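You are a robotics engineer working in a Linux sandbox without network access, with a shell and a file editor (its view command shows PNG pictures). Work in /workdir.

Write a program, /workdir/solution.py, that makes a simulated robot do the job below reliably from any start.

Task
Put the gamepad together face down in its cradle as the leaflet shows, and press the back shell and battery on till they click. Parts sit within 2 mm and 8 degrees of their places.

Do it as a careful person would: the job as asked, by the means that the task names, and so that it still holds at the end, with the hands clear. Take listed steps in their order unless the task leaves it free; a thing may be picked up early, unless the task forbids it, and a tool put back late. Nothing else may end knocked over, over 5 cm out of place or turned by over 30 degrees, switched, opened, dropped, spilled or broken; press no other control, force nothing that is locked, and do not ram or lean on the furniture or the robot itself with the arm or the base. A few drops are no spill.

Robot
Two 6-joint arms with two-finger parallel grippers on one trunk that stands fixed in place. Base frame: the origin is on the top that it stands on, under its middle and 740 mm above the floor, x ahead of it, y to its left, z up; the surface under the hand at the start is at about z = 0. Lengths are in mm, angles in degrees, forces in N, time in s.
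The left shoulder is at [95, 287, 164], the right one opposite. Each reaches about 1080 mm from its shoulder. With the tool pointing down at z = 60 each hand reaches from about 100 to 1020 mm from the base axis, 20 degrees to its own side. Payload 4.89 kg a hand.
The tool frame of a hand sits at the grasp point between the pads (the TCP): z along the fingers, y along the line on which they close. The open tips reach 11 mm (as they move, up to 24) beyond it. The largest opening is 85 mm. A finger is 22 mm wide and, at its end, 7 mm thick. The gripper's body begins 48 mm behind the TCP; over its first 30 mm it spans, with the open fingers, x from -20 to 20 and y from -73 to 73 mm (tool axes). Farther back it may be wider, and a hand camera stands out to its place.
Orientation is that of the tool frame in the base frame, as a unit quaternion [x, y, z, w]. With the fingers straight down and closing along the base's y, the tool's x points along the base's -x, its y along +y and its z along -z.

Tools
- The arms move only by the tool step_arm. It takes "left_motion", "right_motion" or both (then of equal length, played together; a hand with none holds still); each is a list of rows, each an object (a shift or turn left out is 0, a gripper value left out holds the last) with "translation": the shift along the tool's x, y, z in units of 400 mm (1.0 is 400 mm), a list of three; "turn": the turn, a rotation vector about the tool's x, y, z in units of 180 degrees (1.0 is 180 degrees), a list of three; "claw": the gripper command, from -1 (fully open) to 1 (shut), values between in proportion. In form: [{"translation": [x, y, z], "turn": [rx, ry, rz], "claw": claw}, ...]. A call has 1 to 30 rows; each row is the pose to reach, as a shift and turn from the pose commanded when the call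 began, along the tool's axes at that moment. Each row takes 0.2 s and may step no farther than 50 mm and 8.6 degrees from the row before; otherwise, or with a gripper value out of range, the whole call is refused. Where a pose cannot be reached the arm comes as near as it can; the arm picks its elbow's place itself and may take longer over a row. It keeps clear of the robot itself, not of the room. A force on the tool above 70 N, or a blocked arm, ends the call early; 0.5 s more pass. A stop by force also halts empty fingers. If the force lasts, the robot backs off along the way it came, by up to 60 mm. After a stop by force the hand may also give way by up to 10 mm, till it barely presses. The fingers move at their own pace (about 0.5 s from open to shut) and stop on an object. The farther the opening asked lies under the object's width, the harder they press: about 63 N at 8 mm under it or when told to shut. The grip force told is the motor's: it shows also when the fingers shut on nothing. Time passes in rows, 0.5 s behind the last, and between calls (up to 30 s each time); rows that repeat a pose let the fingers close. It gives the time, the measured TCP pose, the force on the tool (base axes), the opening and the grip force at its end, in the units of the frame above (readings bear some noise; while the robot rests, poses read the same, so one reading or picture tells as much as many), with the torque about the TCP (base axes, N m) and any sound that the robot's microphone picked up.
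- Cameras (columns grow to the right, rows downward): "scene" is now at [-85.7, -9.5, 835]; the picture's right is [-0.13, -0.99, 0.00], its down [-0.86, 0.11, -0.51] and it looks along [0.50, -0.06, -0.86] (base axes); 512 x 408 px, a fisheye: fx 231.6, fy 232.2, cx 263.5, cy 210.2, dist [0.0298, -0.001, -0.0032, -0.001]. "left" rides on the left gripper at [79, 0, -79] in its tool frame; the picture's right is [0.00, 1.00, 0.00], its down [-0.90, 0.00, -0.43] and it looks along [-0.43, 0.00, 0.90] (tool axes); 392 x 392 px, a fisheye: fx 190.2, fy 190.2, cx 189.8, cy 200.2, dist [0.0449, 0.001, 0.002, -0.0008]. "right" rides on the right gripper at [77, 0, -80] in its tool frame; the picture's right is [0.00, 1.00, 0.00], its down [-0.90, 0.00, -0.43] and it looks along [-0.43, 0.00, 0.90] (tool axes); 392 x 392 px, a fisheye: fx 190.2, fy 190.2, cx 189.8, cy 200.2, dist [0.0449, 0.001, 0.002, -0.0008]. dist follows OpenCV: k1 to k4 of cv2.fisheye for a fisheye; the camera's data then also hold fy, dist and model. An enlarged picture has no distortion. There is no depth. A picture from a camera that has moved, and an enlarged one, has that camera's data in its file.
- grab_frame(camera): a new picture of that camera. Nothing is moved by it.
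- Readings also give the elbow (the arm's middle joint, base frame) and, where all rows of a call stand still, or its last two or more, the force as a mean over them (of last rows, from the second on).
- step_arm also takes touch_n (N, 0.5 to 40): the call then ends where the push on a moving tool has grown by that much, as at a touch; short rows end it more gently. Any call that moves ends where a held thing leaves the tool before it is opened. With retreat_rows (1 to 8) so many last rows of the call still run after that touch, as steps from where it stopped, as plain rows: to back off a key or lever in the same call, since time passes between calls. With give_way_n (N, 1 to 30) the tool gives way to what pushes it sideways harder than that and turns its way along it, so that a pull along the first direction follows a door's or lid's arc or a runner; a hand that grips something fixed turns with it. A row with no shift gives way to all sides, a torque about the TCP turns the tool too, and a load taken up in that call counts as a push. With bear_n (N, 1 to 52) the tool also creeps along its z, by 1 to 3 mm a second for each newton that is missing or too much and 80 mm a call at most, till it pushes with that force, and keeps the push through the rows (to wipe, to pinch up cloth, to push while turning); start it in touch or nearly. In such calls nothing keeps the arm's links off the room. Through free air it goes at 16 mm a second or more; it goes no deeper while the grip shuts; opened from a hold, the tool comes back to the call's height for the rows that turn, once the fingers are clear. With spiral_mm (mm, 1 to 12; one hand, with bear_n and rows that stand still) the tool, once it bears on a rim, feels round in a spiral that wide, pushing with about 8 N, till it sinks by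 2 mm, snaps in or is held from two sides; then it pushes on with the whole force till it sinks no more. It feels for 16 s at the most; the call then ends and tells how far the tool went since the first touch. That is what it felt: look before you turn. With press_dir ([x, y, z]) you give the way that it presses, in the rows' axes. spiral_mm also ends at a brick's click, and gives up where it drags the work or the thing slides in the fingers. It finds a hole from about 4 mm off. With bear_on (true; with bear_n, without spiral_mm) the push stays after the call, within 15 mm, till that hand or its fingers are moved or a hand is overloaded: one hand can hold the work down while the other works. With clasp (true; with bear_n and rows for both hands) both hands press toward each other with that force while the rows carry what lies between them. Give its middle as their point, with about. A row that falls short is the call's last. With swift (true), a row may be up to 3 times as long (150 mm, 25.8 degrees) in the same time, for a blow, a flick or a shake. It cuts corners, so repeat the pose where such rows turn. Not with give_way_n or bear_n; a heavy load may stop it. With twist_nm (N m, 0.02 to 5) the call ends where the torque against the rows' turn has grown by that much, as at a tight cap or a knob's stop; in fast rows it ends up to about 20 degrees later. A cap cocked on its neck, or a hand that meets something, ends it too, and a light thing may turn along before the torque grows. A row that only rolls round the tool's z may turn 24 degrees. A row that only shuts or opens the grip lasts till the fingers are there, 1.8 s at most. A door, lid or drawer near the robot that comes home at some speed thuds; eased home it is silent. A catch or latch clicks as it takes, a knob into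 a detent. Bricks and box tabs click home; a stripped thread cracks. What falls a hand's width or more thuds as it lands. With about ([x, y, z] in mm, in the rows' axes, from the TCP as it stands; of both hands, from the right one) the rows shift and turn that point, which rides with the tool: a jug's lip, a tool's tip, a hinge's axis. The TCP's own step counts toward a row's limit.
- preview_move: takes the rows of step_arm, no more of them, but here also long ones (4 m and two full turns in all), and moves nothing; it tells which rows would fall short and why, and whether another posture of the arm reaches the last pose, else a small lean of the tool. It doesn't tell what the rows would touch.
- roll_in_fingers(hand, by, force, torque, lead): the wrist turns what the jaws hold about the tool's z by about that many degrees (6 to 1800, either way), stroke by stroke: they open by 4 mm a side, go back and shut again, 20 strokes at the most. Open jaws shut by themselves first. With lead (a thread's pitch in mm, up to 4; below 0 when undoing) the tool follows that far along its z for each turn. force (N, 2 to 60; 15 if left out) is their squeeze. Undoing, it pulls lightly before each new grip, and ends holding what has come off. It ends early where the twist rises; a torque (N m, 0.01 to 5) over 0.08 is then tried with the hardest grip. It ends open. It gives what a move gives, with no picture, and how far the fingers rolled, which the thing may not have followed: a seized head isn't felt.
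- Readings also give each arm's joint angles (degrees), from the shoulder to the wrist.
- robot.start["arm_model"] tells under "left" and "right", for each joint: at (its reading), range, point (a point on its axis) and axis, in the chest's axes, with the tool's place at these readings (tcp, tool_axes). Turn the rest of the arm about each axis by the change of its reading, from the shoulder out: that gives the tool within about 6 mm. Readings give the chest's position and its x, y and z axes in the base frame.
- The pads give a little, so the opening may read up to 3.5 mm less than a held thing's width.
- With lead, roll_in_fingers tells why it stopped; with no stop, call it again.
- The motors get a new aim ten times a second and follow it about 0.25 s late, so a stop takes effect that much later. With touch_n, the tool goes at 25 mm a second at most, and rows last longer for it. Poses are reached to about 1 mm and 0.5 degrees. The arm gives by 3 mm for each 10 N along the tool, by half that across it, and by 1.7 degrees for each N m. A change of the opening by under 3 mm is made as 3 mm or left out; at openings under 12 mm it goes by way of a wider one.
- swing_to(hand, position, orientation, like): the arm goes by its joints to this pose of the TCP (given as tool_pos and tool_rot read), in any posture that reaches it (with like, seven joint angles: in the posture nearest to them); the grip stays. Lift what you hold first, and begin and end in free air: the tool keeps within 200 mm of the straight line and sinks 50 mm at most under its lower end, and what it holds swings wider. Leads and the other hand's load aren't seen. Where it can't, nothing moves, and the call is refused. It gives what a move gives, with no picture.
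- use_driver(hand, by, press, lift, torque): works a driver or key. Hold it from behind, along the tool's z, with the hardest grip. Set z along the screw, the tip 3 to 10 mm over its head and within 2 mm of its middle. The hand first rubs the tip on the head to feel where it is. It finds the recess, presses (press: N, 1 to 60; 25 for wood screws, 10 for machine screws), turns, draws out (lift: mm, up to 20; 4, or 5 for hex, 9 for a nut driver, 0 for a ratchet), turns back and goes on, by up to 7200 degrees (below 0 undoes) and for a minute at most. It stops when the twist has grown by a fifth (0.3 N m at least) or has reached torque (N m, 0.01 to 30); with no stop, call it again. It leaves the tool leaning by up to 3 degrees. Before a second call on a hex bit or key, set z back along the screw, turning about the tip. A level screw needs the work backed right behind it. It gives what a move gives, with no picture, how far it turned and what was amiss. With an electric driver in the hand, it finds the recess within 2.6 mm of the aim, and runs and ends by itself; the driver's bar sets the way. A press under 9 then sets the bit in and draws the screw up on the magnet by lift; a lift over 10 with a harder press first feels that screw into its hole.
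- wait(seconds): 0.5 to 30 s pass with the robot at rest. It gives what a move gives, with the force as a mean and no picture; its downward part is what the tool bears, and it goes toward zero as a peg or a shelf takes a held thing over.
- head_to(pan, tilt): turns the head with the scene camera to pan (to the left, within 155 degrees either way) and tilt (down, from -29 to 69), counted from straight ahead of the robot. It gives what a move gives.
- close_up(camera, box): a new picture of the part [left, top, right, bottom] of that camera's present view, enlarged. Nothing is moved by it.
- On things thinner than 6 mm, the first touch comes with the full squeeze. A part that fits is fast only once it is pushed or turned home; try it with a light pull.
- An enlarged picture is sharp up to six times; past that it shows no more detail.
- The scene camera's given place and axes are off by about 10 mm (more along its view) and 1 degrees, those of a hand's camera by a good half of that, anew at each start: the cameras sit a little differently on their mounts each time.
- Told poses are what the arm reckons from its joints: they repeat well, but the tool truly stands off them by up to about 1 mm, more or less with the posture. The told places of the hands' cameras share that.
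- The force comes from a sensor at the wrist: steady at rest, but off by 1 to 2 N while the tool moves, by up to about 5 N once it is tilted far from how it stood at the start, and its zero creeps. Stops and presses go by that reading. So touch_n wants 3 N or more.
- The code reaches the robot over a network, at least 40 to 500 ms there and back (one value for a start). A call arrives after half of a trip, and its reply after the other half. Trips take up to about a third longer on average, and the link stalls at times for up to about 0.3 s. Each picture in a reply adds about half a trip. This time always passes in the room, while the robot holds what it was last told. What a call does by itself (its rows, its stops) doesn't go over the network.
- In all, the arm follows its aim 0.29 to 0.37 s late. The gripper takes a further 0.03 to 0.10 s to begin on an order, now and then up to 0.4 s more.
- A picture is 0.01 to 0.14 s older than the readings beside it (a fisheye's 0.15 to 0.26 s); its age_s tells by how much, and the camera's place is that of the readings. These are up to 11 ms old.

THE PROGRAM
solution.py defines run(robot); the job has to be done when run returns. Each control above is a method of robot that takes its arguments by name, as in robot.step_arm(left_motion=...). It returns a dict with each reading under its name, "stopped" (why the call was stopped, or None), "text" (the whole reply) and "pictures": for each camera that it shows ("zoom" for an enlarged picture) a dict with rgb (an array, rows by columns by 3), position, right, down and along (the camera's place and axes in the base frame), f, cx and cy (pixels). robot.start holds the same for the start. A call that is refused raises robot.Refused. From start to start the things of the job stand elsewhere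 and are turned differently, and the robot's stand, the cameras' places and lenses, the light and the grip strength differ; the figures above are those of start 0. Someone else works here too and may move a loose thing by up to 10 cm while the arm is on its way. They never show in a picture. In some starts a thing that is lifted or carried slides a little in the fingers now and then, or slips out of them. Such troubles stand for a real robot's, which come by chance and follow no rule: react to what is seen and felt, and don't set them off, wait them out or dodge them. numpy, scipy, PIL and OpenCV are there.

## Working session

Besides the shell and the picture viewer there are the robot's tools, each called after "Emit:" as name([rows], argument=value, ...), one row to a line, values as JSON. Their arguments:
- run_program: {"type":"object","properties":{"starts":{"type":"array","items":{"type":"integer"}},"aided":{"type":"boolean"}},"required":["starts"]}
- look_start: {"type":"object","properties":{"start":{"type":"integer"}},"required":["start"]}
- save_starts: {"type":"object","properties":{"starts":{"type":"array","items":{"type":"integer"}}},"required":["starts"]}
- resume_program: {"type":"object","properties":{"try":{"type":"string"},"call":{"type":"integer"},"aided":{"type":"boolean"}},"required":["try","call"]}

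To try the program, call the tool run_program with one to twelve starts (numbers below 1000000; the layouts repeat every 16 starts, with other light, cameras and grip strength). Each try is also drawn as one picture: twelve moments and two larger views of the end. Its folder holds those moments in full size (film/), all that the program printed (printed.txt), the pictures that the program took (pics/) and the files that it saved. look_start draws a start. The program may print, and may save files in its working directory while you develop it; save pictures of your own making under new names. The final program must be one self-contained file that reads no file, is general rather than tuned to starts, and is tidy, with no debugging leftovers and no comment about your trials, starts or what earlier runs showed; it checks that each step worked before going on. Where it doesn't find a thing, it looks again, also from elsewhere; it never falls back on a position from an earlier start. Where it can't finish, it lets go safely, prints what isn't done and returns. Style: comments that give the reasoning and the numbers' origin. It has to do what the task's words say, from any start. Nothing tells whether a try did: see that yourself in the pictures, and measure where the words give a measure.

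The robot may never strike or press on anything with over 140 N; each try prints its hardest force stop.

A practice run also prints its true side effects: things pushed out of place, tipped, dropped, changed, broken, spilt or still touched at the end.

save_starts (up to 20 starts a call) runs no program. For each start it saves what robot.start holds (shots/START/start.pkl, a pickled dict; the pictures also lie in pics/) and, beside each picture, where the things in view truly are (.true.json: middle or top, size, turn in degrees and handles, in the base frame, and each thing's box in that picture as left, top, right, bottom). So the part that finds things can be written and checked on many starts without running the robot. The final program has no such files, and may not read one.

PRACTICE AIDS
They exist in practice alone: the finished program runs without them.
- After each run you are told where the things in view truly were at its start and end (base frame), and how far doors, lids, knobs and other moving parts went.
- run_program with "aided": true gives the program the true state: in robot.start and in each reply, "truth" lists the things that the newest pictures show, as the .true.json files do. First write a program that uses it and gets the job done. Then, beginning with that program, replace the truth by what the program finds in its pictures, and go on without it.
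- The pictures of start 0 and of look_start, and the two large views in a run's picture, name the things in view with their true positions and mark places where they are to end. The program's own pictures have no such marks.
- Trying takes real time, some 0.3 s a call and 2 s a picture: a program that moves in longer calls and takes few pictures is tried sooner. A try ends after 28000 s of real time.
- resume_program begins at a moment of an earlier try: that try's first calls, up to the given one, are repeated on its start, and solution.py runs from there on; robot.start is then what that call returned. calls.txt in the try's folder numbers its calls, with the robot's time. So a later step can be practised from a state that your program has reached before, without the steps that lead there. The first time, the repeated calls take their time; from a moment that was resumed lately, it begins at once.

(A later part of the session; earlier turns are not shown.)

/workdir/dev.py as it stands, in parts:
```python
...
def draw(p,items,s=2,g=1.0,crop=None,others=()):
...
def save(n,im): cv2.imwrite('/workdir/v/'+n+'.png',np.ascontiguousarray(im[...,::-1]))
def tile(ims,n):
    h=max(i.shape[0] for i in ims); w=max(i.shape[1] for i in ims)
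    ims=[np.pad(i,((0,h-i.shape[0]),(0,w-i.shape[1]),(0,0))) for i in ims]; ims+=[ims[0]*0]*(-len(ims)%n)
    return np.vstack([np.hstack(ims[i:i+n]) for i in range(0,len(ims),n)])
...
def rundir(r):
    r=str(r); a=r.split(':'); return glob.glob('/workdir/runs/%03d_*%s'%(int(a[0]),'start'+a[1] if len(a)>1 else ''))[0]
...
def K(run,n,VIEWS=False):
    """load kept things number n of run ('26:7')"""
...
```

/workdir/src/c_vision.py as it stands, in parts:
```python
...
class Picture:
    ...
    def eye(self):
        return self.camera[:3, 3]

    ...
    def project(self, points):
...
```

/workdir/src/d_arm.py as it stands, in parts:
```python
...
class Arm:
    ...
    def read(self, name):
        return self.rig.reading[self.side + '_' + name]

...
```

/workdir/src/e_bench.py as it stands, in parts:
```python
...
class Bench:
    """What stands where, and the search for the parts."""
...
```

View /workdir/v/a.png

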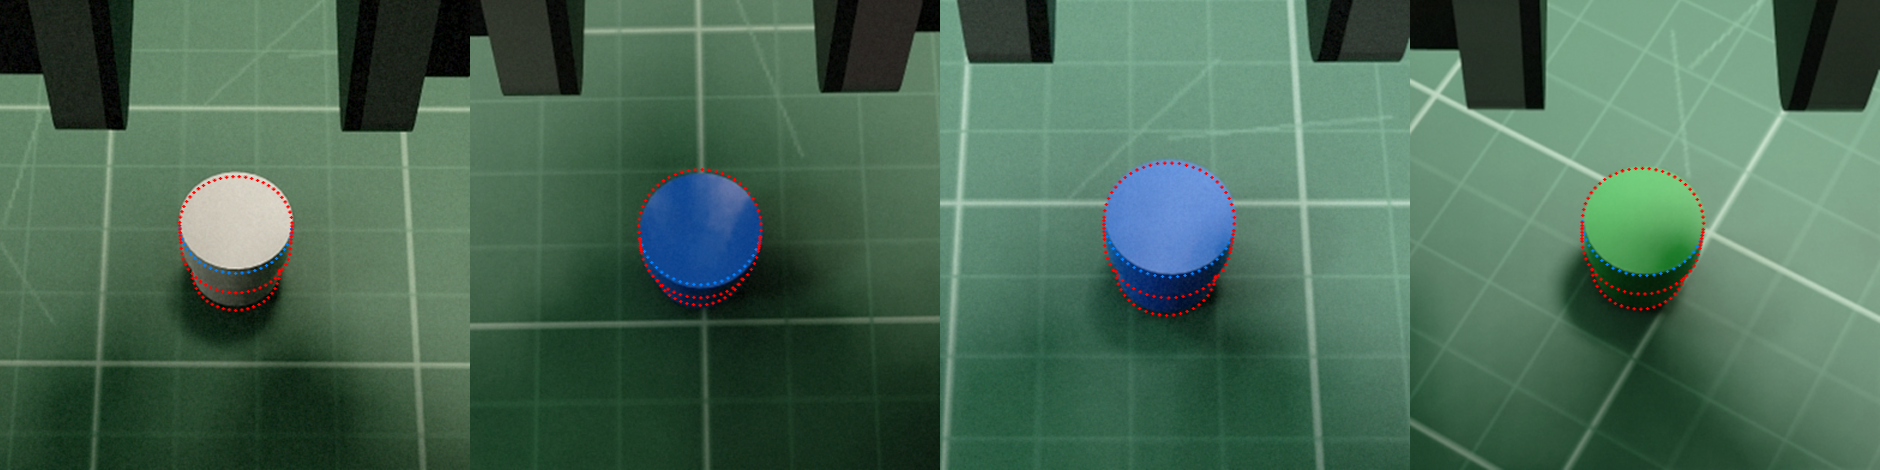

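```bash
cd /workdir && cat > t46.py <<'E'
exec(open('dev.py').read())
ims=[]
for r in ('41:16','41:24','41:26','41:29'):
    n=int(os.path.basename(sorted(glob.glob(rundir(r)+'/k*_survey.pkl'))[0])[1:4])
    b,=K(r,n,True)
    for v in b.views:
        p=v.source
        q=p.project(np.array([[0,0,90.]]))[0]
        if np.all(np.abs(q-196)<300):
            print(r,p.eye,q)
            ims.append(draw(p,[(Bench.POLE,np.eye(4))],s=1.2,g=1.5))
save('a',tile(ims[:8],4))
E
python3 t46.py
```

```text
41:16 [102.69 103.12 322.76] [483.83 392.23]
41:16 [102.4  127.63 322.86] [159.68 389.4 ]
41:16 [ 230.01 -233.25  320.62] [ 76.87 430.52]
41:24 [ 94.22 176.11 314.08] [290.67 362.45]
41:24 [ 218.12 -179.79  312.78] [343.9  475.09]
41:26 [ 90.2   97.32 304.67] [454.84 378.07]
41:26 [ 90.9  122.44 304.19] [107.39 368.95]
41:26 [ 215.92 -229.38  304.18] [124.84 453.59]
41:29 [ 90.91  94.67 315.98] [452.76 372.94]
41:29 [ 89.92 119.67 315.49] [103.1  365.06]
41:29 [ 213.61 -229.78  315.82] [122.18 452.59]
```

View /workdir/v/a.png

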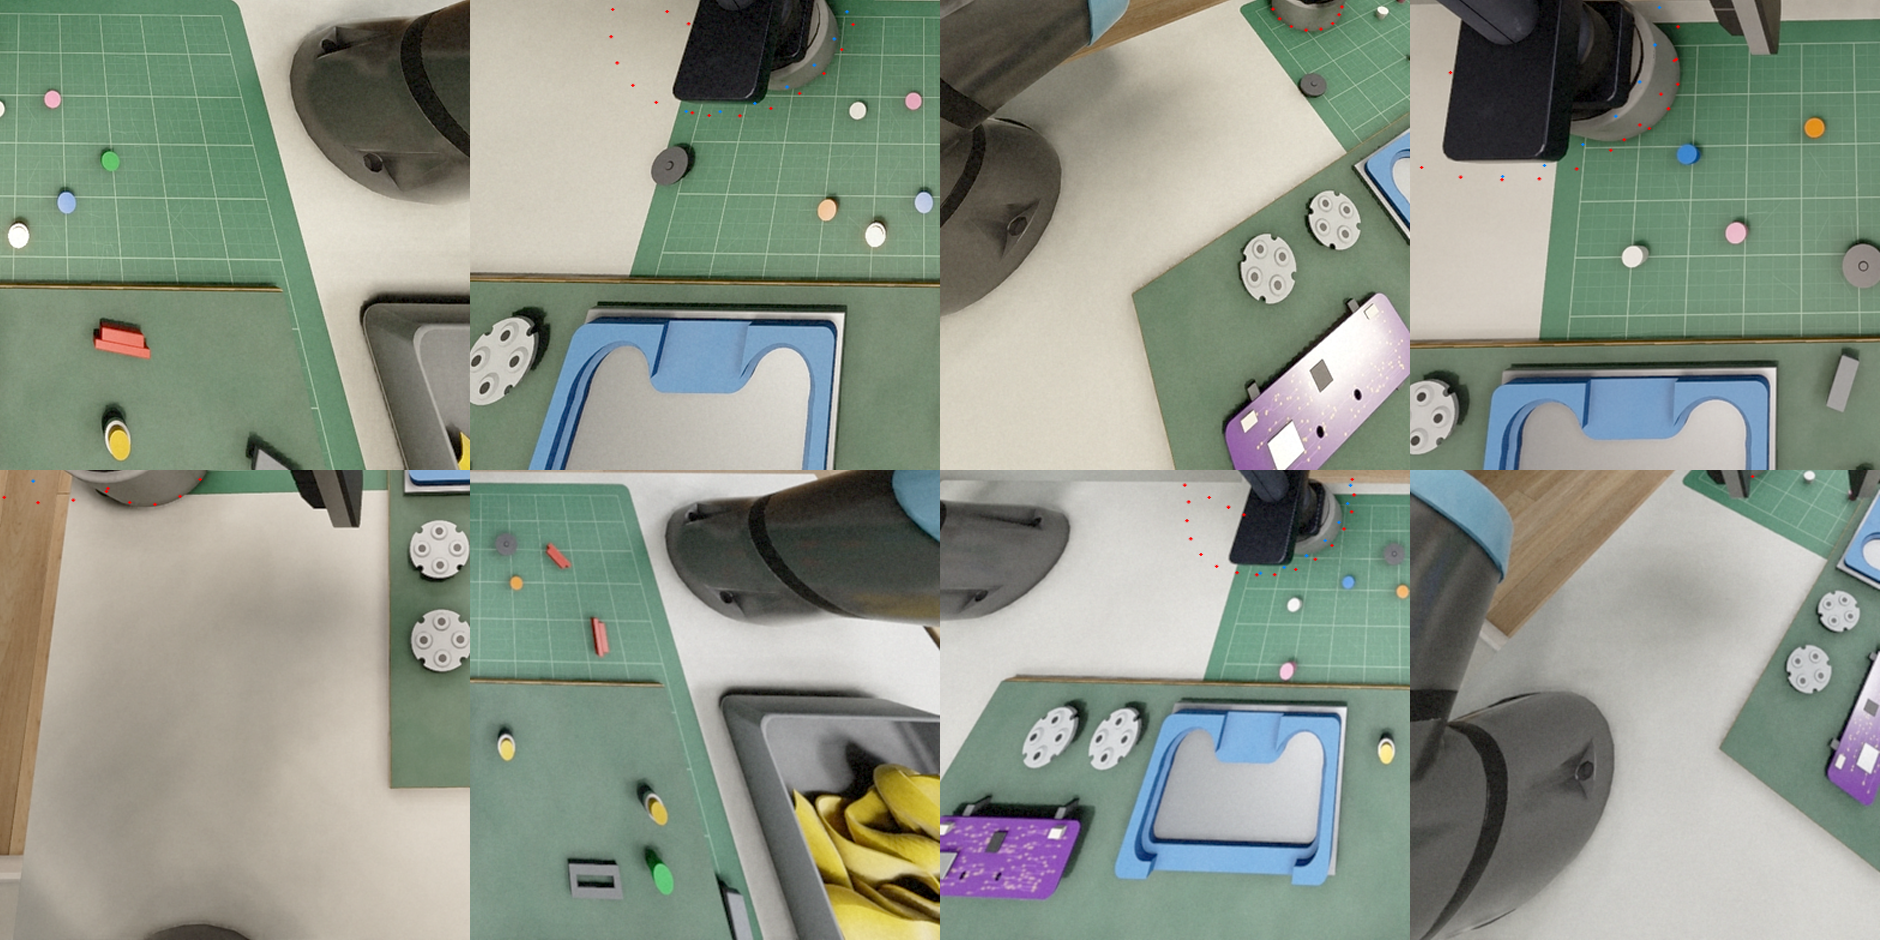

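```bash
cd /workdir && sed -n '/===== menu/,$p' runs/041_start19/log.txt | cut -c1-170 | head -120
```

```text
[ 698] ===== menu strip t 451.2
[ 781] examine menu strip [393. 294.  16.] -> [398.52, 294.18, 6.53] y89.7 t0.0 support 0.26 inside 0.94 score 0.51
[ 781]   share 0.48 sunk 0.20
[ 792] chose False cost 9.3 w 32 lean 0/0 yaw 90/180 refused 0 [-2.5 -0.  25.7]
[ 795] again [-0.32 -0.04  0.1 ] turn 0.2 tilt 0.1 support 0.46 share 0.58 in 0.98
[ 799] down [-0.46 -0.24 -0.44] 0.42 [0.9 0.4 2.3] None
[ 805] closed 28.8 0.9 [-1.1 -0.5  2.7]
[ 805] hold 28.8 0.9
[ 805] TROUBLE the menu strip is not held as meant
[ 845] examine menu strip [398. 294.  15.] -> [398.53, 294.38, 6.16] y89.5 t0.0 support 0.26 inside 0.94 score 0.52
[ 845]   share 0.47 sunk 0.22
[ 857] chose False cost 9.3 w 32 lean 0/0 yaw 90/180 refused 0 [-2.5  0.  25.7]
[ 859] again [-0.1  -0.01  0.16] turn 0.4 tilt 0.2 support 0.46 share 0.59 in 0.98
[ 864] down [ 0.16  0.24 -0.45] 0.06 [ 0.1 -0.3  2.2] None
[ 870] closed 28.8 0.3 [-0.4 -1.2  3.3]
[ 870] hold 28.8 0.3
[ 870] TROUBLE the menu strip is not held as meant
[ 896] examine menu strip [399. 294.  15.] -> [398.55, 294.39, 6.59] y89.6 t0.0 support 0.24 inside 0.94 score 0.50
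[ 896]   share 0.47 sunk 0.20
[ 907] chose False cost 9.3 w 32 lean 0/0 yaw 90/180 refused 0 [-2.5  0.  25.7]
[ 910] again [-0.23 -0.32 -0.09] turn 0.2 tilt 0.1 support 0.47 share 0.59 in 0.98
[ 915] down [ 0.13 -0.19  0.03] 0.09 [ 0.7 -0.6  2.7] None
[ 920] closed 29.1 0.7 [-0.6 -0.9  4.1]
[ 920] hold 29.1 0.7
[ 920] TROUBLE the menu strip is not held as meant
[ 953] examine menu strip [398. 294.  15.] -> [398.52, 294.26, 6.67] y90.0 t0.0 support 0.31 inside 0.94 score 0.55
[ 954]   share 0.48 sunk 0.20
[ 964] chose False cost 9.3 w 32 lean 0/0 yaw 90/180 refused 0 [-2.5  0.  25.7]
[ 967] again [-0.32 -1.28  2.43] turn 0.1 tilt 0.0 support 0.46 share 0.59 in 0.97
[ 969] down [-0.02  0.1   0.13] 0.07 [ 0.3 -0.8  0.9] None
[ 970] closed 29.1 0.0 [ 0.6 -0.8  1. ]
[ 970] hold 29.1 0.0
[ 970] TROUBLE the menu strip is not held as meant
[ 989] examine menu strip [398. 293.  15.] -> [398.37, 294.36, 6.21] y89.8 t0.0 support 0.26 inside 0.94 score 0.51
[ 989]   share 0.49 sunk 0.22
[ 995] chose False cost 9.3 w 32 lean 0/0 yaw 90/180 refused 0 [-2.5  0.  25.7]
[ 998] again [-0.28  0.09  0.43] turn 0.6 tilt 0.5 support 0.47 share 0.59 in 0.98
[1000] down [ 0.22  0.14 -0.25] 0.26 [ 1.1 -0.7  1.5] None
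[1003] closed 29.1 0.4 [-0.2 -0.1  3.2]
[1003] hold 29.1 0.4
[1003] TROUBLE the menu strip is not held as meant
[1036] examine menu strip [398. 294.  15.] -> [398.57, 294.14, 6.64] y89.9 t0.0 support 0.31 inside 0.93 score 0.55
[1036]   share 0.47 sunk 0.20
[1045] chose False cost 9.3 w 32 lean 0/0 yaw 90/180 refused 0 [-2.5  0.  25.7]
[1048] again [-0.45 -1.31  2.46] turn 0.0 tilt 0.0 support 0.45 share 0.58 in 0.97
[1050] down [0.33 0.12 0.63] 0.14 [0.8 0.  1.8] None
[1051] closed 29.1 0.1 [1.  0.  1.6]
[1051] hold 29.1 0.1
[1051] TROUBLE the menu strip is not held as meant
[1090] examine menu strip [398. 293.  15.] -> [398.64, 294.1, 6.51] y89.8 t0.0 support 0.29 inside 0.94 score 0.54
[1091]   share 0.48 sunk 0.20
[1102] chose False cost 9.3 w 32 lean 0/0 yaw 90/180 refused 0 [-2.5  0.  25.7]
[1104] again [-0.21  0.01  0.14] turn 0.4 tilt 0.3 support 0.47 share 0.60 in 0.98
[1108] down [ 0.15 -0.11 -0.12] 0.24 [ 0.  -0.1  2.2] None
[1113] closed 29.1 0.3 [ 0.7 -0.6  4. ]
[1113] hold 29.1 0.3
[1113] TROUBLE the menu strip is not held as meant
[1140] examine menu strip [399. 294.  15.] -> [398.41, 294.34, 6.57] y89.7 t0.0 support 0.27 inside 0.94 score 0.52
[1140]   share 0.48 sunk 0.20
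[1148] chose False cost 9.3 w 32 lean 0/0 yaw 90/180 refused 0 [-2.5  0.  25.7]
[1151] again [-0.25 -0.18  0.11] turn 0.3 tilt 0.2 support 0.47 share 0.60 in 0.97
[1155] down [0.28 0.17 0.11] 0.41 [ 0.8 -0.9  1.8] None
[1160] closed 29.1 0.3 [0.5 0.1 4.3]
[1160] hold 29.1 0.3
[1160] TROUBLE the menu strip is not held as meant
[1183] examine menu strip [398. 294.  15.] -> [390.56, 294.58, 6.5] y89.6 t0.0 support 0.23 inside 0.92 score 0.47
[1184]   share 0.45 sunk 0.20
[1271] examine menu strip [292.   4.  16.] -> [298.7, 18.22, 9.55] y-0.3 t12.1 support 0.41 inside 0.27 score 0.48
[1271]   share 0.57 sunk 0.88
[1312] examine menu strip [224.   4.  16.] -> [220.56, 6.23, 9.14] y90.0 t0.0 support 0.48 inside 0.23 score 0.54
[1312]   share 0.64 sunk 0.87
[1343] examine menu strip [399. 296.  15.] -> [389.76, 300.68, 13.31] y-90.2 t52.1 support 0.29 inside 0.94 score 0.55
[1343]   share 0.36 sunk 0.00
[1360] examine menu strip [398. 359.  15.] -> [398.55, 356.94, 5.77] y90.3 t55.7 support 0.30 inside 0.67 score 0.52
[1360]   share 0.33 sunk 0.66
[1377] examine menu strip [241.   4.  16.] -> [242.57, 6.63, 8.74] y90.1 t0.0 support 0.50 inside 0.18 score 0.52
[1377]   share 0.63 sunk 0.88
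[1470] examine menu strip [ 241. -215.    6.] -> [245.31, -217.75, -7.56] y89.9 t0.0 support 0.19 inside 0.69 score 0.30
[1470]   share 0.29 sunk 0.31
[1495] examine menu strip [391. 223.  15.] -> [391.48, 217.51, 11.77] y75.4 t55.4 support 0.21 inside 0.58 score 0.40
[1495]   share 0.37 sunk 0.00
[1526] examine menu strip [-46. 228.   6.] -> [-47.34, 238.3, 10.22] y179.9 t157.8 support 0.17 inside 0.98 score 0.34
[1526]   share 0.20 sunk 0.00
[1554] examine menu strip [391. 298.  16.] -> [391.75, 294.98, 4.47] y89.8 t0.0 support 0.31 inside 0.98 score 0.57
[1554]   share 0.43 sunk 0.31
[1574] examine menu strip [312. 291.  16.] -> [312.74, 286.28, 5.4] y-0.1 t28.1 support 0.35 inside 0.75 score 0.49
[1574]   share 0.60 sunk 0.29
[1583] chose False cost 10.1 w 32 lean 18/10 yaw -0/-0 refused 0 [ 1.8 -0.  26.6]
[1587] again [0.29 0.01 0.01] turn 1.3 tilt 27.0 support 0.30 share 0.64 in 0.88
[1593] down [-0.39  0.17 -1.21] 0.39 [-0.1 -1.7  3.4] None
[1593] TROUBLE the fingers met something beside the menu strip
[1611] examine menu strip [310. 286.  11.] -> [313.24, 286.11, 6.81] y179.8 t28.4 support 0.35 inside 0.75 score 0.50
[1611]   share 0.62 sunk 0.21
[1619] chose False cost 9.9 w 32 lean 18/10 yaw 180/180 refused 0 [ 0.7 -0.  26.6]
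[1622] again [-0.18 -0.57 -2.98] turn 7.4 tilt 35.6 support 0.45 share 0.59 in 0.63
[1627] down [ 0.3  -0.48 -4.21] 0.33 [-1.   0.3  1.1] stopped in row 15 (right hand): the force on the tool changed by as much as was asked; the commanded pose now lies o
[1627] TROUBLE the fingers met something beside the menu strip
[1653] examine menu strip [310. 286.  12.] -> [308.21, 286.13, 5.69] y-0.1 t21.1 support 0.29 inside 0.73 score 0.42
[1654]   share 0.45 sunk 0.26
[1732] examine menu strip [183.  -2.   6.] -> [196.94, -9.57, 0.87] y179.2 t71.3 support 0.21 inside 0.27 score 0.29
[1733]   share 0.46 sunk 0.83
[1761] examine menu strip [227. 405.   5.] -> [223.6, 403.47, 1.29] y26.3 t55.8 support 0.29 inside 0.94 score 0.60
[1761]   share 0.50 sunk 0.00
[1791] drag [ 0.  4.  0.  0.  0. 60.]
[1832] examine menu strip [228. 410.   5.] -> [223.68, 403.49, 1.7] y27.5 t60.0 support 0.33 inside 0.92 score 0.63
[1832]   share 0.63 sunk 0.00
[1854] chose True cost 7.8 w 4 lean 20/20 yaw 120/120 refused 0 [ 6.   0.5 28.2]
[1858] again [-0.93  0.59 -0.84] turn 0.5 tilt 59.9 support 0.41 share 0.71 in 0.91
[1861] down [0.38 0.08 0.41] 0.39 [ 0.5 -0.2  0.2] None
[1865] closed 5.1 59.3 [0.9 1.6 3.4]
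[1878] begin [-0.02  0.13 -0.21] [ 0.04 -0.83 -0.07] [0.7 0.2 0.4]
[1883] lower to 0.0: [0.38 0.43 3.19] [ 0.1 -0.1  0.9] stopped in row 11 (right hand): the force on the tool change
[1910] examine menu strip [261. 345.  15.] -> [253.86, 340.71, 15.37] y-130.7 t90.9 support 0.34 inside 0.95 score 0.69
[1910]   share 0.52 sunk 0.00
[1933] chose False cost 1.6 w 32 lean 1/1 yaw 29/29 refused 0 [ 4.  -0.  20.4]
[1938] again [0.28 0.02 0.02] turn 0.3 tilt 91.1 support 0.35 share 0.54 in 0.97
[1941] down [ 0.32 -0.19  0.14] 0.32 [ 0.7 -0.3  0.7] None
[1944] closed 32.0 14.3 [ 0.6 -0.1  0.7]
[1956] begin [-0.01  0.11  0.18] [ 0.35  0.45 -0.59] [0.7 0.6 0.7]
[1961] lower to 0.0: [-0.3  -0.12  2.18] [-0.1 -0.7  1. ] stopped in row 13 (right hand): the force on the tool change
```

```bash
cd /workdir && sed -n '/===== contact pad/,$p' runs/041_start20/log.txt | cut -c1-170 | head -90; sed -n '/===== menu/,$p' runs/041_start19/log.txt | cut -c1-170 | tail -12
```

```text
[1571] ===== contact pad t 1206.2
[1589] examine contact pad [228. -46.  19.] -> [228.08, -44.66, 19.25] y90.0 t0.0 support 0.53 inside 0.94 score 0.86
[1590]   share 0.80 sunk 0.00
[1594] chose False cost 5.9 w 42 lean 0/0 yaw -10/170 refused 0 [-0.  -0.  19.3]
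[1597] again [-0.25  0.22  0.56] turn 0.3 tilt 0.3 support 0.72 share 0.88 in 0.91
[1600] down [-0.14  0.17 -0.01] 0.16 [ 0.7 -0.1 -0.2] None
[1604] closed 40.0 5.9 [ 0.2 -0.4  0.2]
[1620] held [-0.63 -0.01  0.03] [0.4 0.4 0.5] support 0.40 share 0.52
[1621] gamepad [-0.21  0.06  0.17] [ 0.48  0.75 12.96] -0.05 support 0.49 0.36
[1627] begin [-0.06 -0.02 -0.43] [ 1.53  0.12 -0.09] [ 0.3 -0.4 -0.1]
[1628] lower to 6.5: [-0.16 -0.02  6.68] [0.4 0.2 0.1] None
[1635] gamepad [0.01 0.33 0.27] [ 0.5   0.71 12.96] -0.01 support 0.50 0.40
[1636] CHECK contact pad [ 0.21 -0.62 -0.34] [0.1 0.2 0.5] support 0.64 share 0.83 raised 0.65
[1636] ===== contact pad t 1266.9
[1645] examine contact pad [ 228. -108.   19.] -> [227.89, -109.78, 19.25] y0.0 t0.0 support 0.58 inside 0.93 score 0.92
[1645]   share 0.78 sunk 0.00
[1685] chose False cost 7.3 w 42 lean 16/16 yaw 80/170 refused 8 [ 0.2  0.  19.3]
[1689] again [0.09 0.19 0.34] turn 0.1 tilt 0.1 support 0.75 share 0.88 in 0.93
[1692] down [-0.01 -0.09 -0.48] 0.10 [0.3 0.  0.4] None
[1697] closed 40.0 5.6 [0.1 0.1 0.8]
[1708] STOP stopped in row 14 (right hand): the held thing left the tool; the commanded pose is now the measured one [255.6, 44.2, 98.2] y-10.4 t163.6
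[1708] TROUBLE stopped in row 14 (right hand): the held thing left the tool; the commanded pose is now the measured one
[1724] examine contact pad [261.  43.  35.] -> [258.35, 40.56, 34.45] y80.4 t24.9 support 0.11 inside 0.81 score 0.11
[1724]   share 0.21 sunk 0.05
[1800] examine contact pad [266. -25.  19.] -> [263.78, -29.53, 11.94] y45.1 t0.0 support 0.33 inside 0.97 score 0.63
[1800]   share 0.46 sunk 0.00
[1814] examine contact pad [230. -54.  19.] -> [236.93, -42.55, 15.92] y20.0 t29.7 support 0.07 inside 0.66 score 0.17
[1814]   share 0.12 sunk 0.00
[1829] examine contact pad [233. -36.  19.] -> [236.84, -42.23, 15.54] y22.2 t26.8 support 0.06 inside 0.72 score 0.19
[1829]   share 0.12 sunk 0.00
[1849] examine contact pad [396. 294.  19.] -> [395.3, 287.11, 20.7] y64.4 t64.4 support 0.17 inside 0.80 score 0.32
[1849]   share 0.27 sunk 0.00
[1863] examine contact pad [ 220. -105.   19.] -> [219.41, -112.52, 18.06] y77.4 t0.0 support 0.05 inside 0.37 score 0.13
[1863]   share 0.09 sunk 0.00
[1905] examine contact pad [263. -28.  19.] -> [263.65, -29.35, 11.91] y45.3 t0.0 support 0.28 inside 0.97 score 0.64
[1905]   share 0.43 sunk 0.00
[1918] examine contact pad [ 237. -112.   19.] -> [237.34, -112.01, 16.66] y79.6 t0.0 support 0.04 inside 0.34 score 0.18
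[1918]   share 0.10 sunk 0.00
[1934] examine contact pad [132.  -3.   9.] -> [141.83, -3.61, 14.93] y84.3 t55.5 support 0.06 inside 0.98 score 0.15
[1935]   share 0.12 sunk 0.00
[1957] examine contact pad [426.  29.  19.] -> [425.81, 27.83, 20.31] y78.9 t13.9 support 0.08 inside 0.89 score 0.17
[1957]   share 0.14 sunk 0.00
[1974] examine contact pad [303. 293.  19.] -> [308.12, 290.91, 9.45] y81.3 t0.0 support 0.06 inside 0.71 score 0.18
[1975]   share 0.11 sunk 0.00
[2031] examine contact pad [265. -29.  19.] -> [263.62, -29.32, 12.23] y45.2 t0.0 support 0.37 inside 0.97 score 0.76
[2031]   share 0.48 sunk 0.00
[2038] chose False cost 19.2 w 42 lean 20/50 yaw 55/8 refused 0 [ 3.3  0.  23. ]
[2042] again [ 0.46  0.07 -0.83] turn 0.4 tilt 179.6 support 0.64 share 0.83 in 0.92
[2052] down [-0.23  0.33 -5.08] 0.04 [ 0.3 -1.4 -0.3] stopped in row 16 (right hand): the force on the tool changed by as much as was asked; the commanded pose now lies o
[2052] TROUBLE the fingers met something beside the contact pad
[2071] examine contact pad [264. -29.  13.] -> [263.71, -29.62, 12.18] y44.9 t0.0 support 0.35 inside 0.98 score 0.65
[2071]   share 0.45 sunk 0.00
[2200] examine contact pad [-57. 110.   9.] -> [-48.06, 100.54, 21.25] y16.4 t43.1 support 0.05 inside 0.67 score 0.17
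[2200]   share 0.08 sunk 0.00
[2219] examine contact pad [267. -32.  19.] -> [263.63, -29.86, 11.57] y44.8 t0.0 support 0.33 inside 0.97 score 0.63
[2219]   share 0.44 sunk 0.00
[2237] examine contact pad [178. -15.   9.] -> [169.1, -2.68, 10.65] y19.9 t51.3 support 0.07 inside 0.97 score 0.20
[2237]   share 0.12 sunk 0.00
[2259] examine contact pad [371. 407.   9.] -> [375.23, 410.87, 4.42] y-1.6 t23.4 support 0.03 inside 0.99 score 0.12
[2259]   share 0.05 sunk 0.00
[2270] examine contact pad [404. 214.  19.] -> [395.38, 218.66, 10.48] y44.9 t0.0 support 0.03 inside 0.27 score 0.05
[2270]   share 0.06 sunk 0.00
[2313] examine contact pad [264. -30.  19.] -> [263.71, -29.28, 12.1] y45.0 t0.0 support 0.32 inside 0.97 score 0.68
[2313]   share 0.45 sunk 0.00
[2329] examine contact pad [152.  -3.   9.] -> [169.61, -8.48, 8.96] y70.6 t34.4 support 0.04 inside 0.98 score 0.15
[2330]   share 0.06 sunk 0.00
[2345] examine contact pad [244. 137.  19.] -> [261.82, 138.19, 33.26] y0.5 t0.0 support 0.56 inside 0.97 score 0.66
[2345]   share 0.81 sunk 0.71
[2386] examine contact pad [ 94. -91.   9.] -> [91.02, -80.83, 31.91] y31.9 t32.2 support 0.00 inside 0.99 score 0.01
[2386]   share 0.00 sunk 0.00
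[2402] examine contact pad [391. 374.  19.] -> [389.86, 380.95, 17.9] y81.2 t15.3 support 0.04 inside 0.72 score 0.08
[2402]   share 0.06 sunk 0.00
[2422] examine contact pad [166.   2.   9.] -> [169.77, -7.85, 10.55] y84.7 t38.9 support 0.04 inside 0.98 score 0.15
[2422]   share 0.08 sunk 0.00
[2517] examine contact pad [266. -30.  19.] -> [263.54, -29.49, 12.01] y44.9 t0.0 support 0.33 inside 0.98 score 0.63
[2517]   share 0.44 sunk 0.00
[2536] examine contact pad [ 98. -12.   9.] -> [86.3, -1.17, 16.47] y2.4 t63.7 support 0.15 inside 0.94 score 0.26
[2537]   share 0.26 sunk 0.00
[2551] examine contact pad [-60. 218.   9.] -> [-58.24, 232.28, 5.84] y1.1 t20.1 support 0.04 inside 0.59 score 0.14
[2551]   share 0.07 sunk 0.00
[2580] examine contact pad [415. -52.  19.] -> [413.34, -48.95, 20.72] y16.2 t0.0 support 0.05 inside 0.98 score 0.14
[2581]   share 0.07 sunk 0.00
[2597] examine contact pad [66. -4.  9.] -> [70.02, -10.35, 3.29] y15.2 t19.1 support 0.03 inside 0.99 score 0.10
[2597]   share 0.07 sunk 0.00
[2616] examine contact pad [ 186. -212.   19.] -> [171.18, -204.89, 7.3] y71.5 t14.9 support 0.02 inside 0.99 score 0.06
[2616]   share 0.04 sunk 0.00
[2636] examine contact pad [450. 380.  19.] -> [466.02, 379.84, 18.67] y-8.4 t10.4 support 0.01 inside 0.91 score 0.03
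[2636]   share 0.03 sunk 0.00
[2653] examine contact pad [183.   8.  19.] -> [172.04, -3.18, 18.28] y-7.5 t33.1 support 0.05 inside 0.88 score 0.15
[2653]   share 0.09 sunk 0.00
[2033] closed 32.0 12.8 [ 1.1 -0.2  1.7]
[2045] begin [-0.3  -0.24 -0.39] [-0.25  1.   -0.36] [0.6 0.3 0.3]
[2049] lower to 0.0: [-0.    0.06  2.21] [-1.   0.3  1.2] stopped in row 11 (right hand): the force on the tool change
[2055] FAILED Traceback (most recent call last):
  File "solution.py", line 2299, in run
    fitter.fit(kind, seat)
    ~~~~~~~~~~^^^^^^^^^^^^
  File "solution.py", line 2251, in fit
    raise Failed('the %s could not be put in' % kind.name)
<run_path>.Failed: the menu strip could not be put in

[2058] END 1419.2
```

View /workdir/runs/041_start20/film.png

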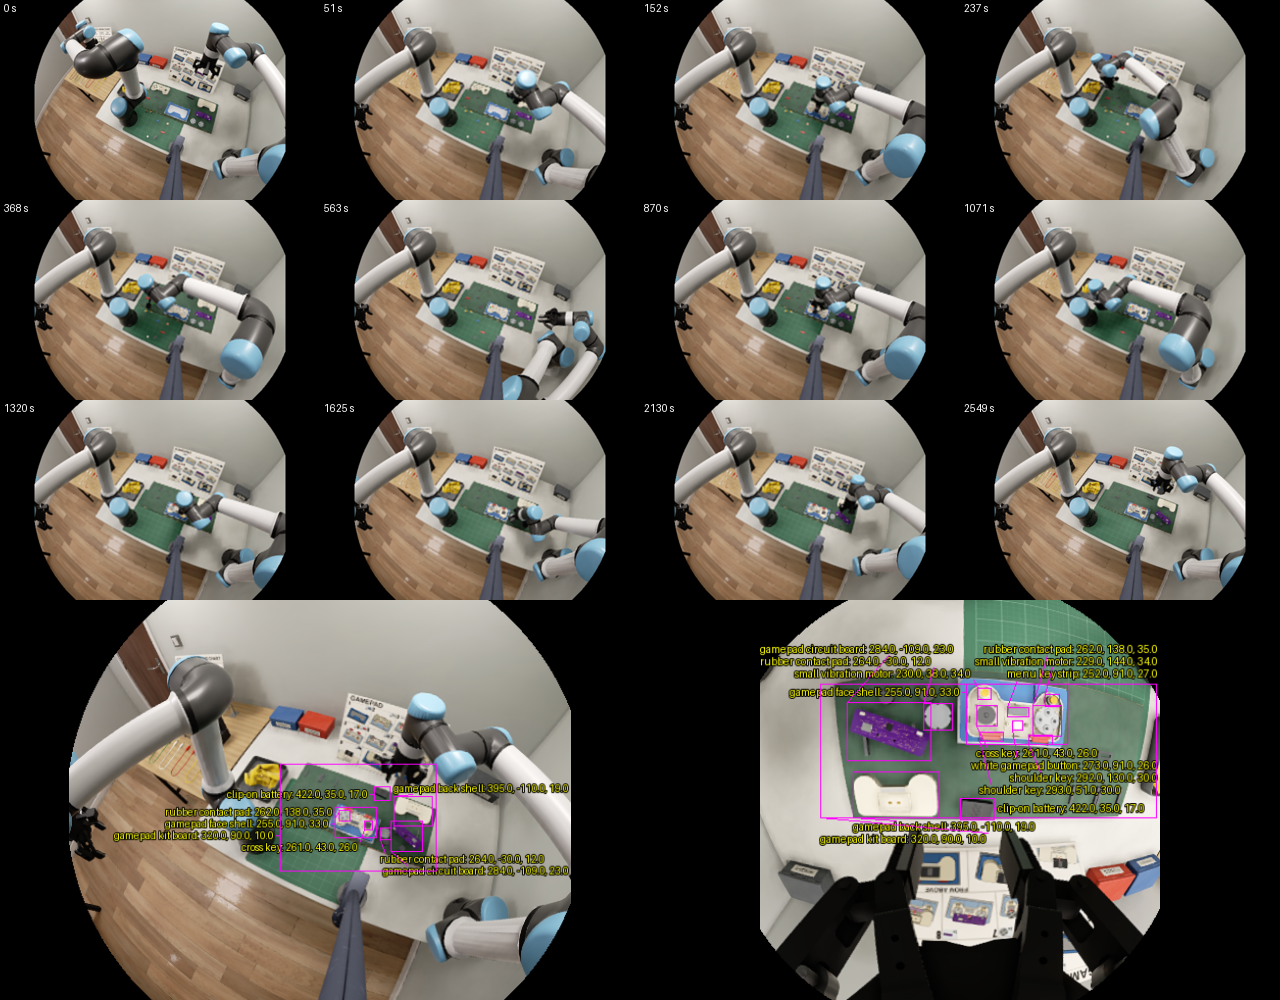

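```bash
cd /workdir && grep -n -A22 "TROUBLE stopped in row 3" runs/041_start23/log.txt | cut -c1-150; echo; grep -l "TROUBLE" runs/*/log.txt | while read f; do awk -v f=$f '/=====/{k=$0} /TROUBLE/{ if (k ~ /contact pad/) print f, substr($0,1,110)}' $f; done; echo; grep -n "STOP\|TROUBLE" runs/041_start28/log.txt | cut -c1-200
```

```text
271:[1610] TROUBLE stopped in row 3 (right hand): the held thing left the tool; the commanded pose is now the measured one
272-[1627] examine contact pad [ 228. -209.   12.] -> [227.85, -208.74, 20.2] y0.5 t0.0 support 0.43 inside 0.90 score 0.77
273-[1628]   share 0.80 sunk 0.00
274-[1633] chose False cost 6.0 w 42 lean 0/0 yaw -80/10 refused 0 [-0.  -0.  19.3]
275-[1636] again [ 0.03 -1.02 -1.  ] turn 0.4 tilt 0.4 support 0.75 share 0.88 in 0.90
276-[1638] down [ 0.12  0.41 -0.41] 0.13 [-0.5 -0.7 -0.5] None
277-[1641] closed 40.1 5.2 [-1.  -0.6  0.2]
278-[1650] held [-0.16  0.38  0.04] [-0.2  0.2 -0.6] support 0.37 share 0.52
279-[1651] gamepad [ 0.99  0.38 -0.23] [ 0.22 -0.35 12.9 ] -0.07 support 0.53 0.53
280-[1656] begin [0.03 0.06 0.22] [-0.34 -1.63 -0.05] [ 0.  -0.3 -0.3]
281-[1658] lower to 5.9: [-0.11  0.11  6.33] [-0.4 -0.1  0.5] None
282-[1663] gamepad [ 0.73  0.24 -0.42] [ 0.36 -0.32 12.98] 0.01 support 0.47 0.52
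283-[1664] CHECK contact pad [-0.03  0.02  0.42] [0.  0.1 0. ] support 0.62 share 0.84 raised 0.62
284-[1667] gamepad [ 0.27 -0.02 -0.07] [ 0.44 -0.23 12.94] 0.03 support 0.39 0.52
285-[1667] CHECK white button [ 0.01  0.06 -0.34] [-0.6 -0.2  0. ] support 0.51 share 0.81 raised 0.50
286-[1667] CHECK menu strip [-0.03 -0.07  1.45] [0.1 0.3 0.1] support 0.75 share 0.92 raised 0.74
287-[1667] CHECK motor [ 0.06 -0.01 -0.54] [-0.6 -0.6 -0.5] support 0.59 share 0.76 raised 0.58
288-[1668] CHECK motor [ 0.38  0.23 -0.03] [-0.  -0.2  0.1] support 0.61 share 0.78 raised 0.62
289-[1668] CHECK shoulder key [0.09 0.04 0.57] [-0.9  0.5 -0.5] support 0.58 share 0.75 raised 0.55
290-[1668] CHECK shoulder key [-0.1  -0.44 -0.05] [-0.6  0.6 -0.4] support 0.58 share 0.74 raised 0.59
291-[1669] CHECK contact pad [ 0.09 -0.03  0.45] [-0.1  0.  -0.2] support 0.62 share 0.79 raised 0.61
292-[1669] CHECK contact pad [-0.02  0.01  0.11] [-0.  -0.   0.1] support 0.60 share 0.80 raised 0.61
293-[1669] STRAYS ['menu strip']

runs/027_start0/log.txt [1191] TROUBLE there is no way to grip the contact pad
runs/027_start0/log.txt [1208] TROUBLE there is no way to grip the contact pad
runs/027_start0/log.txt [1225] TROUBLE there is no way to grip the contact pad
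runs/027_start0/log.txt [1243] TROUBLE there is no way to grip the contact pad
runs/027_start0/log.txt [1260] TROUBLE there is no way to grip the contact pad
runs/027_start10/log.txt [1036] TROUBLE the contact pad is not held as meant
runs/027_start10/log.txt [1071] TROUBLE the contact pad is not held as meant
runs/027_start13/log.txt [1108] TROUBLE the contact pad is not held as meant
runs/032_start1/log.txt [1384] TROUBLE stopped in row 6 (right hand): the held thing left the tool; the commanded pose is now the meas
runs/032_start7/log.txt [1006] TROUBLE the contact pad is not held as meant
runs/032_start7/log.txt [1088] TROUBLE stopped in row 7 (right hand): the held thing left the tool; the commanded pose is now the meas
runs/032_start7/log.txt [1106] TROUBLE there is no way to grip the contact pad
runs/032_start7/log.txt [1130] TROUBLE there is no way to grip the contact pad
runs/036_start11/log.txt [ 962] TROUBLE the fingers met something beside the contact pad
runs/036_start11/log.txt [ 987] TROUBLE the fingers met something beside the contact pad
runs/036_start11/log.txt [1013] TROUBLE the fingers met something beside the contact pad
runs/036_start11/log.txt [1035] TROUBLE the fingers met something beside the contact pad
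runs/036_start11/log.txt [1059] TROUBLE the fingers met something beside the contact pad
runs/036_start11/log.txt [1091] TROUBLE the fingers met something beside the contact pad
runs/036_start11/log.txt [1120] TROUBLE the fingers met something beside the contact pad
runs/036_start11/log.txt [1150] TROUBLE the fingers met something beside the contact pad
runs/036_start5/log.txt [1597] TROUBLE the contact pad is not held as meant
runs/041_start20/log.txt [1708] TROUBLE stopped in row 14 (right hand): the held thing left the tool; the commanded pose is now the mea
runs/041_start20/log.txt [2052] TROUBLE the fingers met something beside the contact pad
runs/041_start23/log.txt [1610] TROUBLE stopped in row 3 (right hand): the held thing left the tool; the commanded pose is now the meas

21:[ 251] STOP stopped in row 10 (right hand): the held thing left the tool; the commanded pose is now the measured one [271.5, 103.5, 100.0] y-156.8 t179.7
22:[ 251] TROUBLE stopped in row 10 (right hand): the held thing left the tool; the commanded pose is now the measured one
60:[ 547] STOP stopped in row 10 (right hand): the held thing left the tool; the commanded pose is now the measured one [259.8, 167.8, 99.7] y-91.5 t179.8
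61:[ 547] TROUBLE stopped in row 10 (right hand): the held thing left the tool; the commanded pose is now the measured one
178:[1283] TROUBLE the menu strip does not go in
210:[1487] TROUBLE as the cross key is turned, the fingers would meet the pins round its seat
238:[1645] STOP stopped in row 6 (right hand): the held thing left the tool; the commanded pose is now the measured one [215.9, 138.5, 82.3] y-90.3 t179.8
239:[1645] TROUBLE stopped in row 6 (right hand): the held thing left the tool; the commanded pose is now the measured one
261:[1755] STOP stopped in row 6 (right hand): the held thing left the tool; the commanded pose is now the measured one [245.1, 242.9, 61.5] y-89.6 t179.7
262:[1755] TROUBLE stopped in row 6 (right hand): the held thing left the tool; the commanded pose is now the measured one
417:[2648] STOP stopped in row 3 (right hand): the force on the tool passed its limit at 70 N (the readings are from after the stop); the commanded pose is now the me [268.9, -8.7, 71.2] y-89.8 t179.9
```

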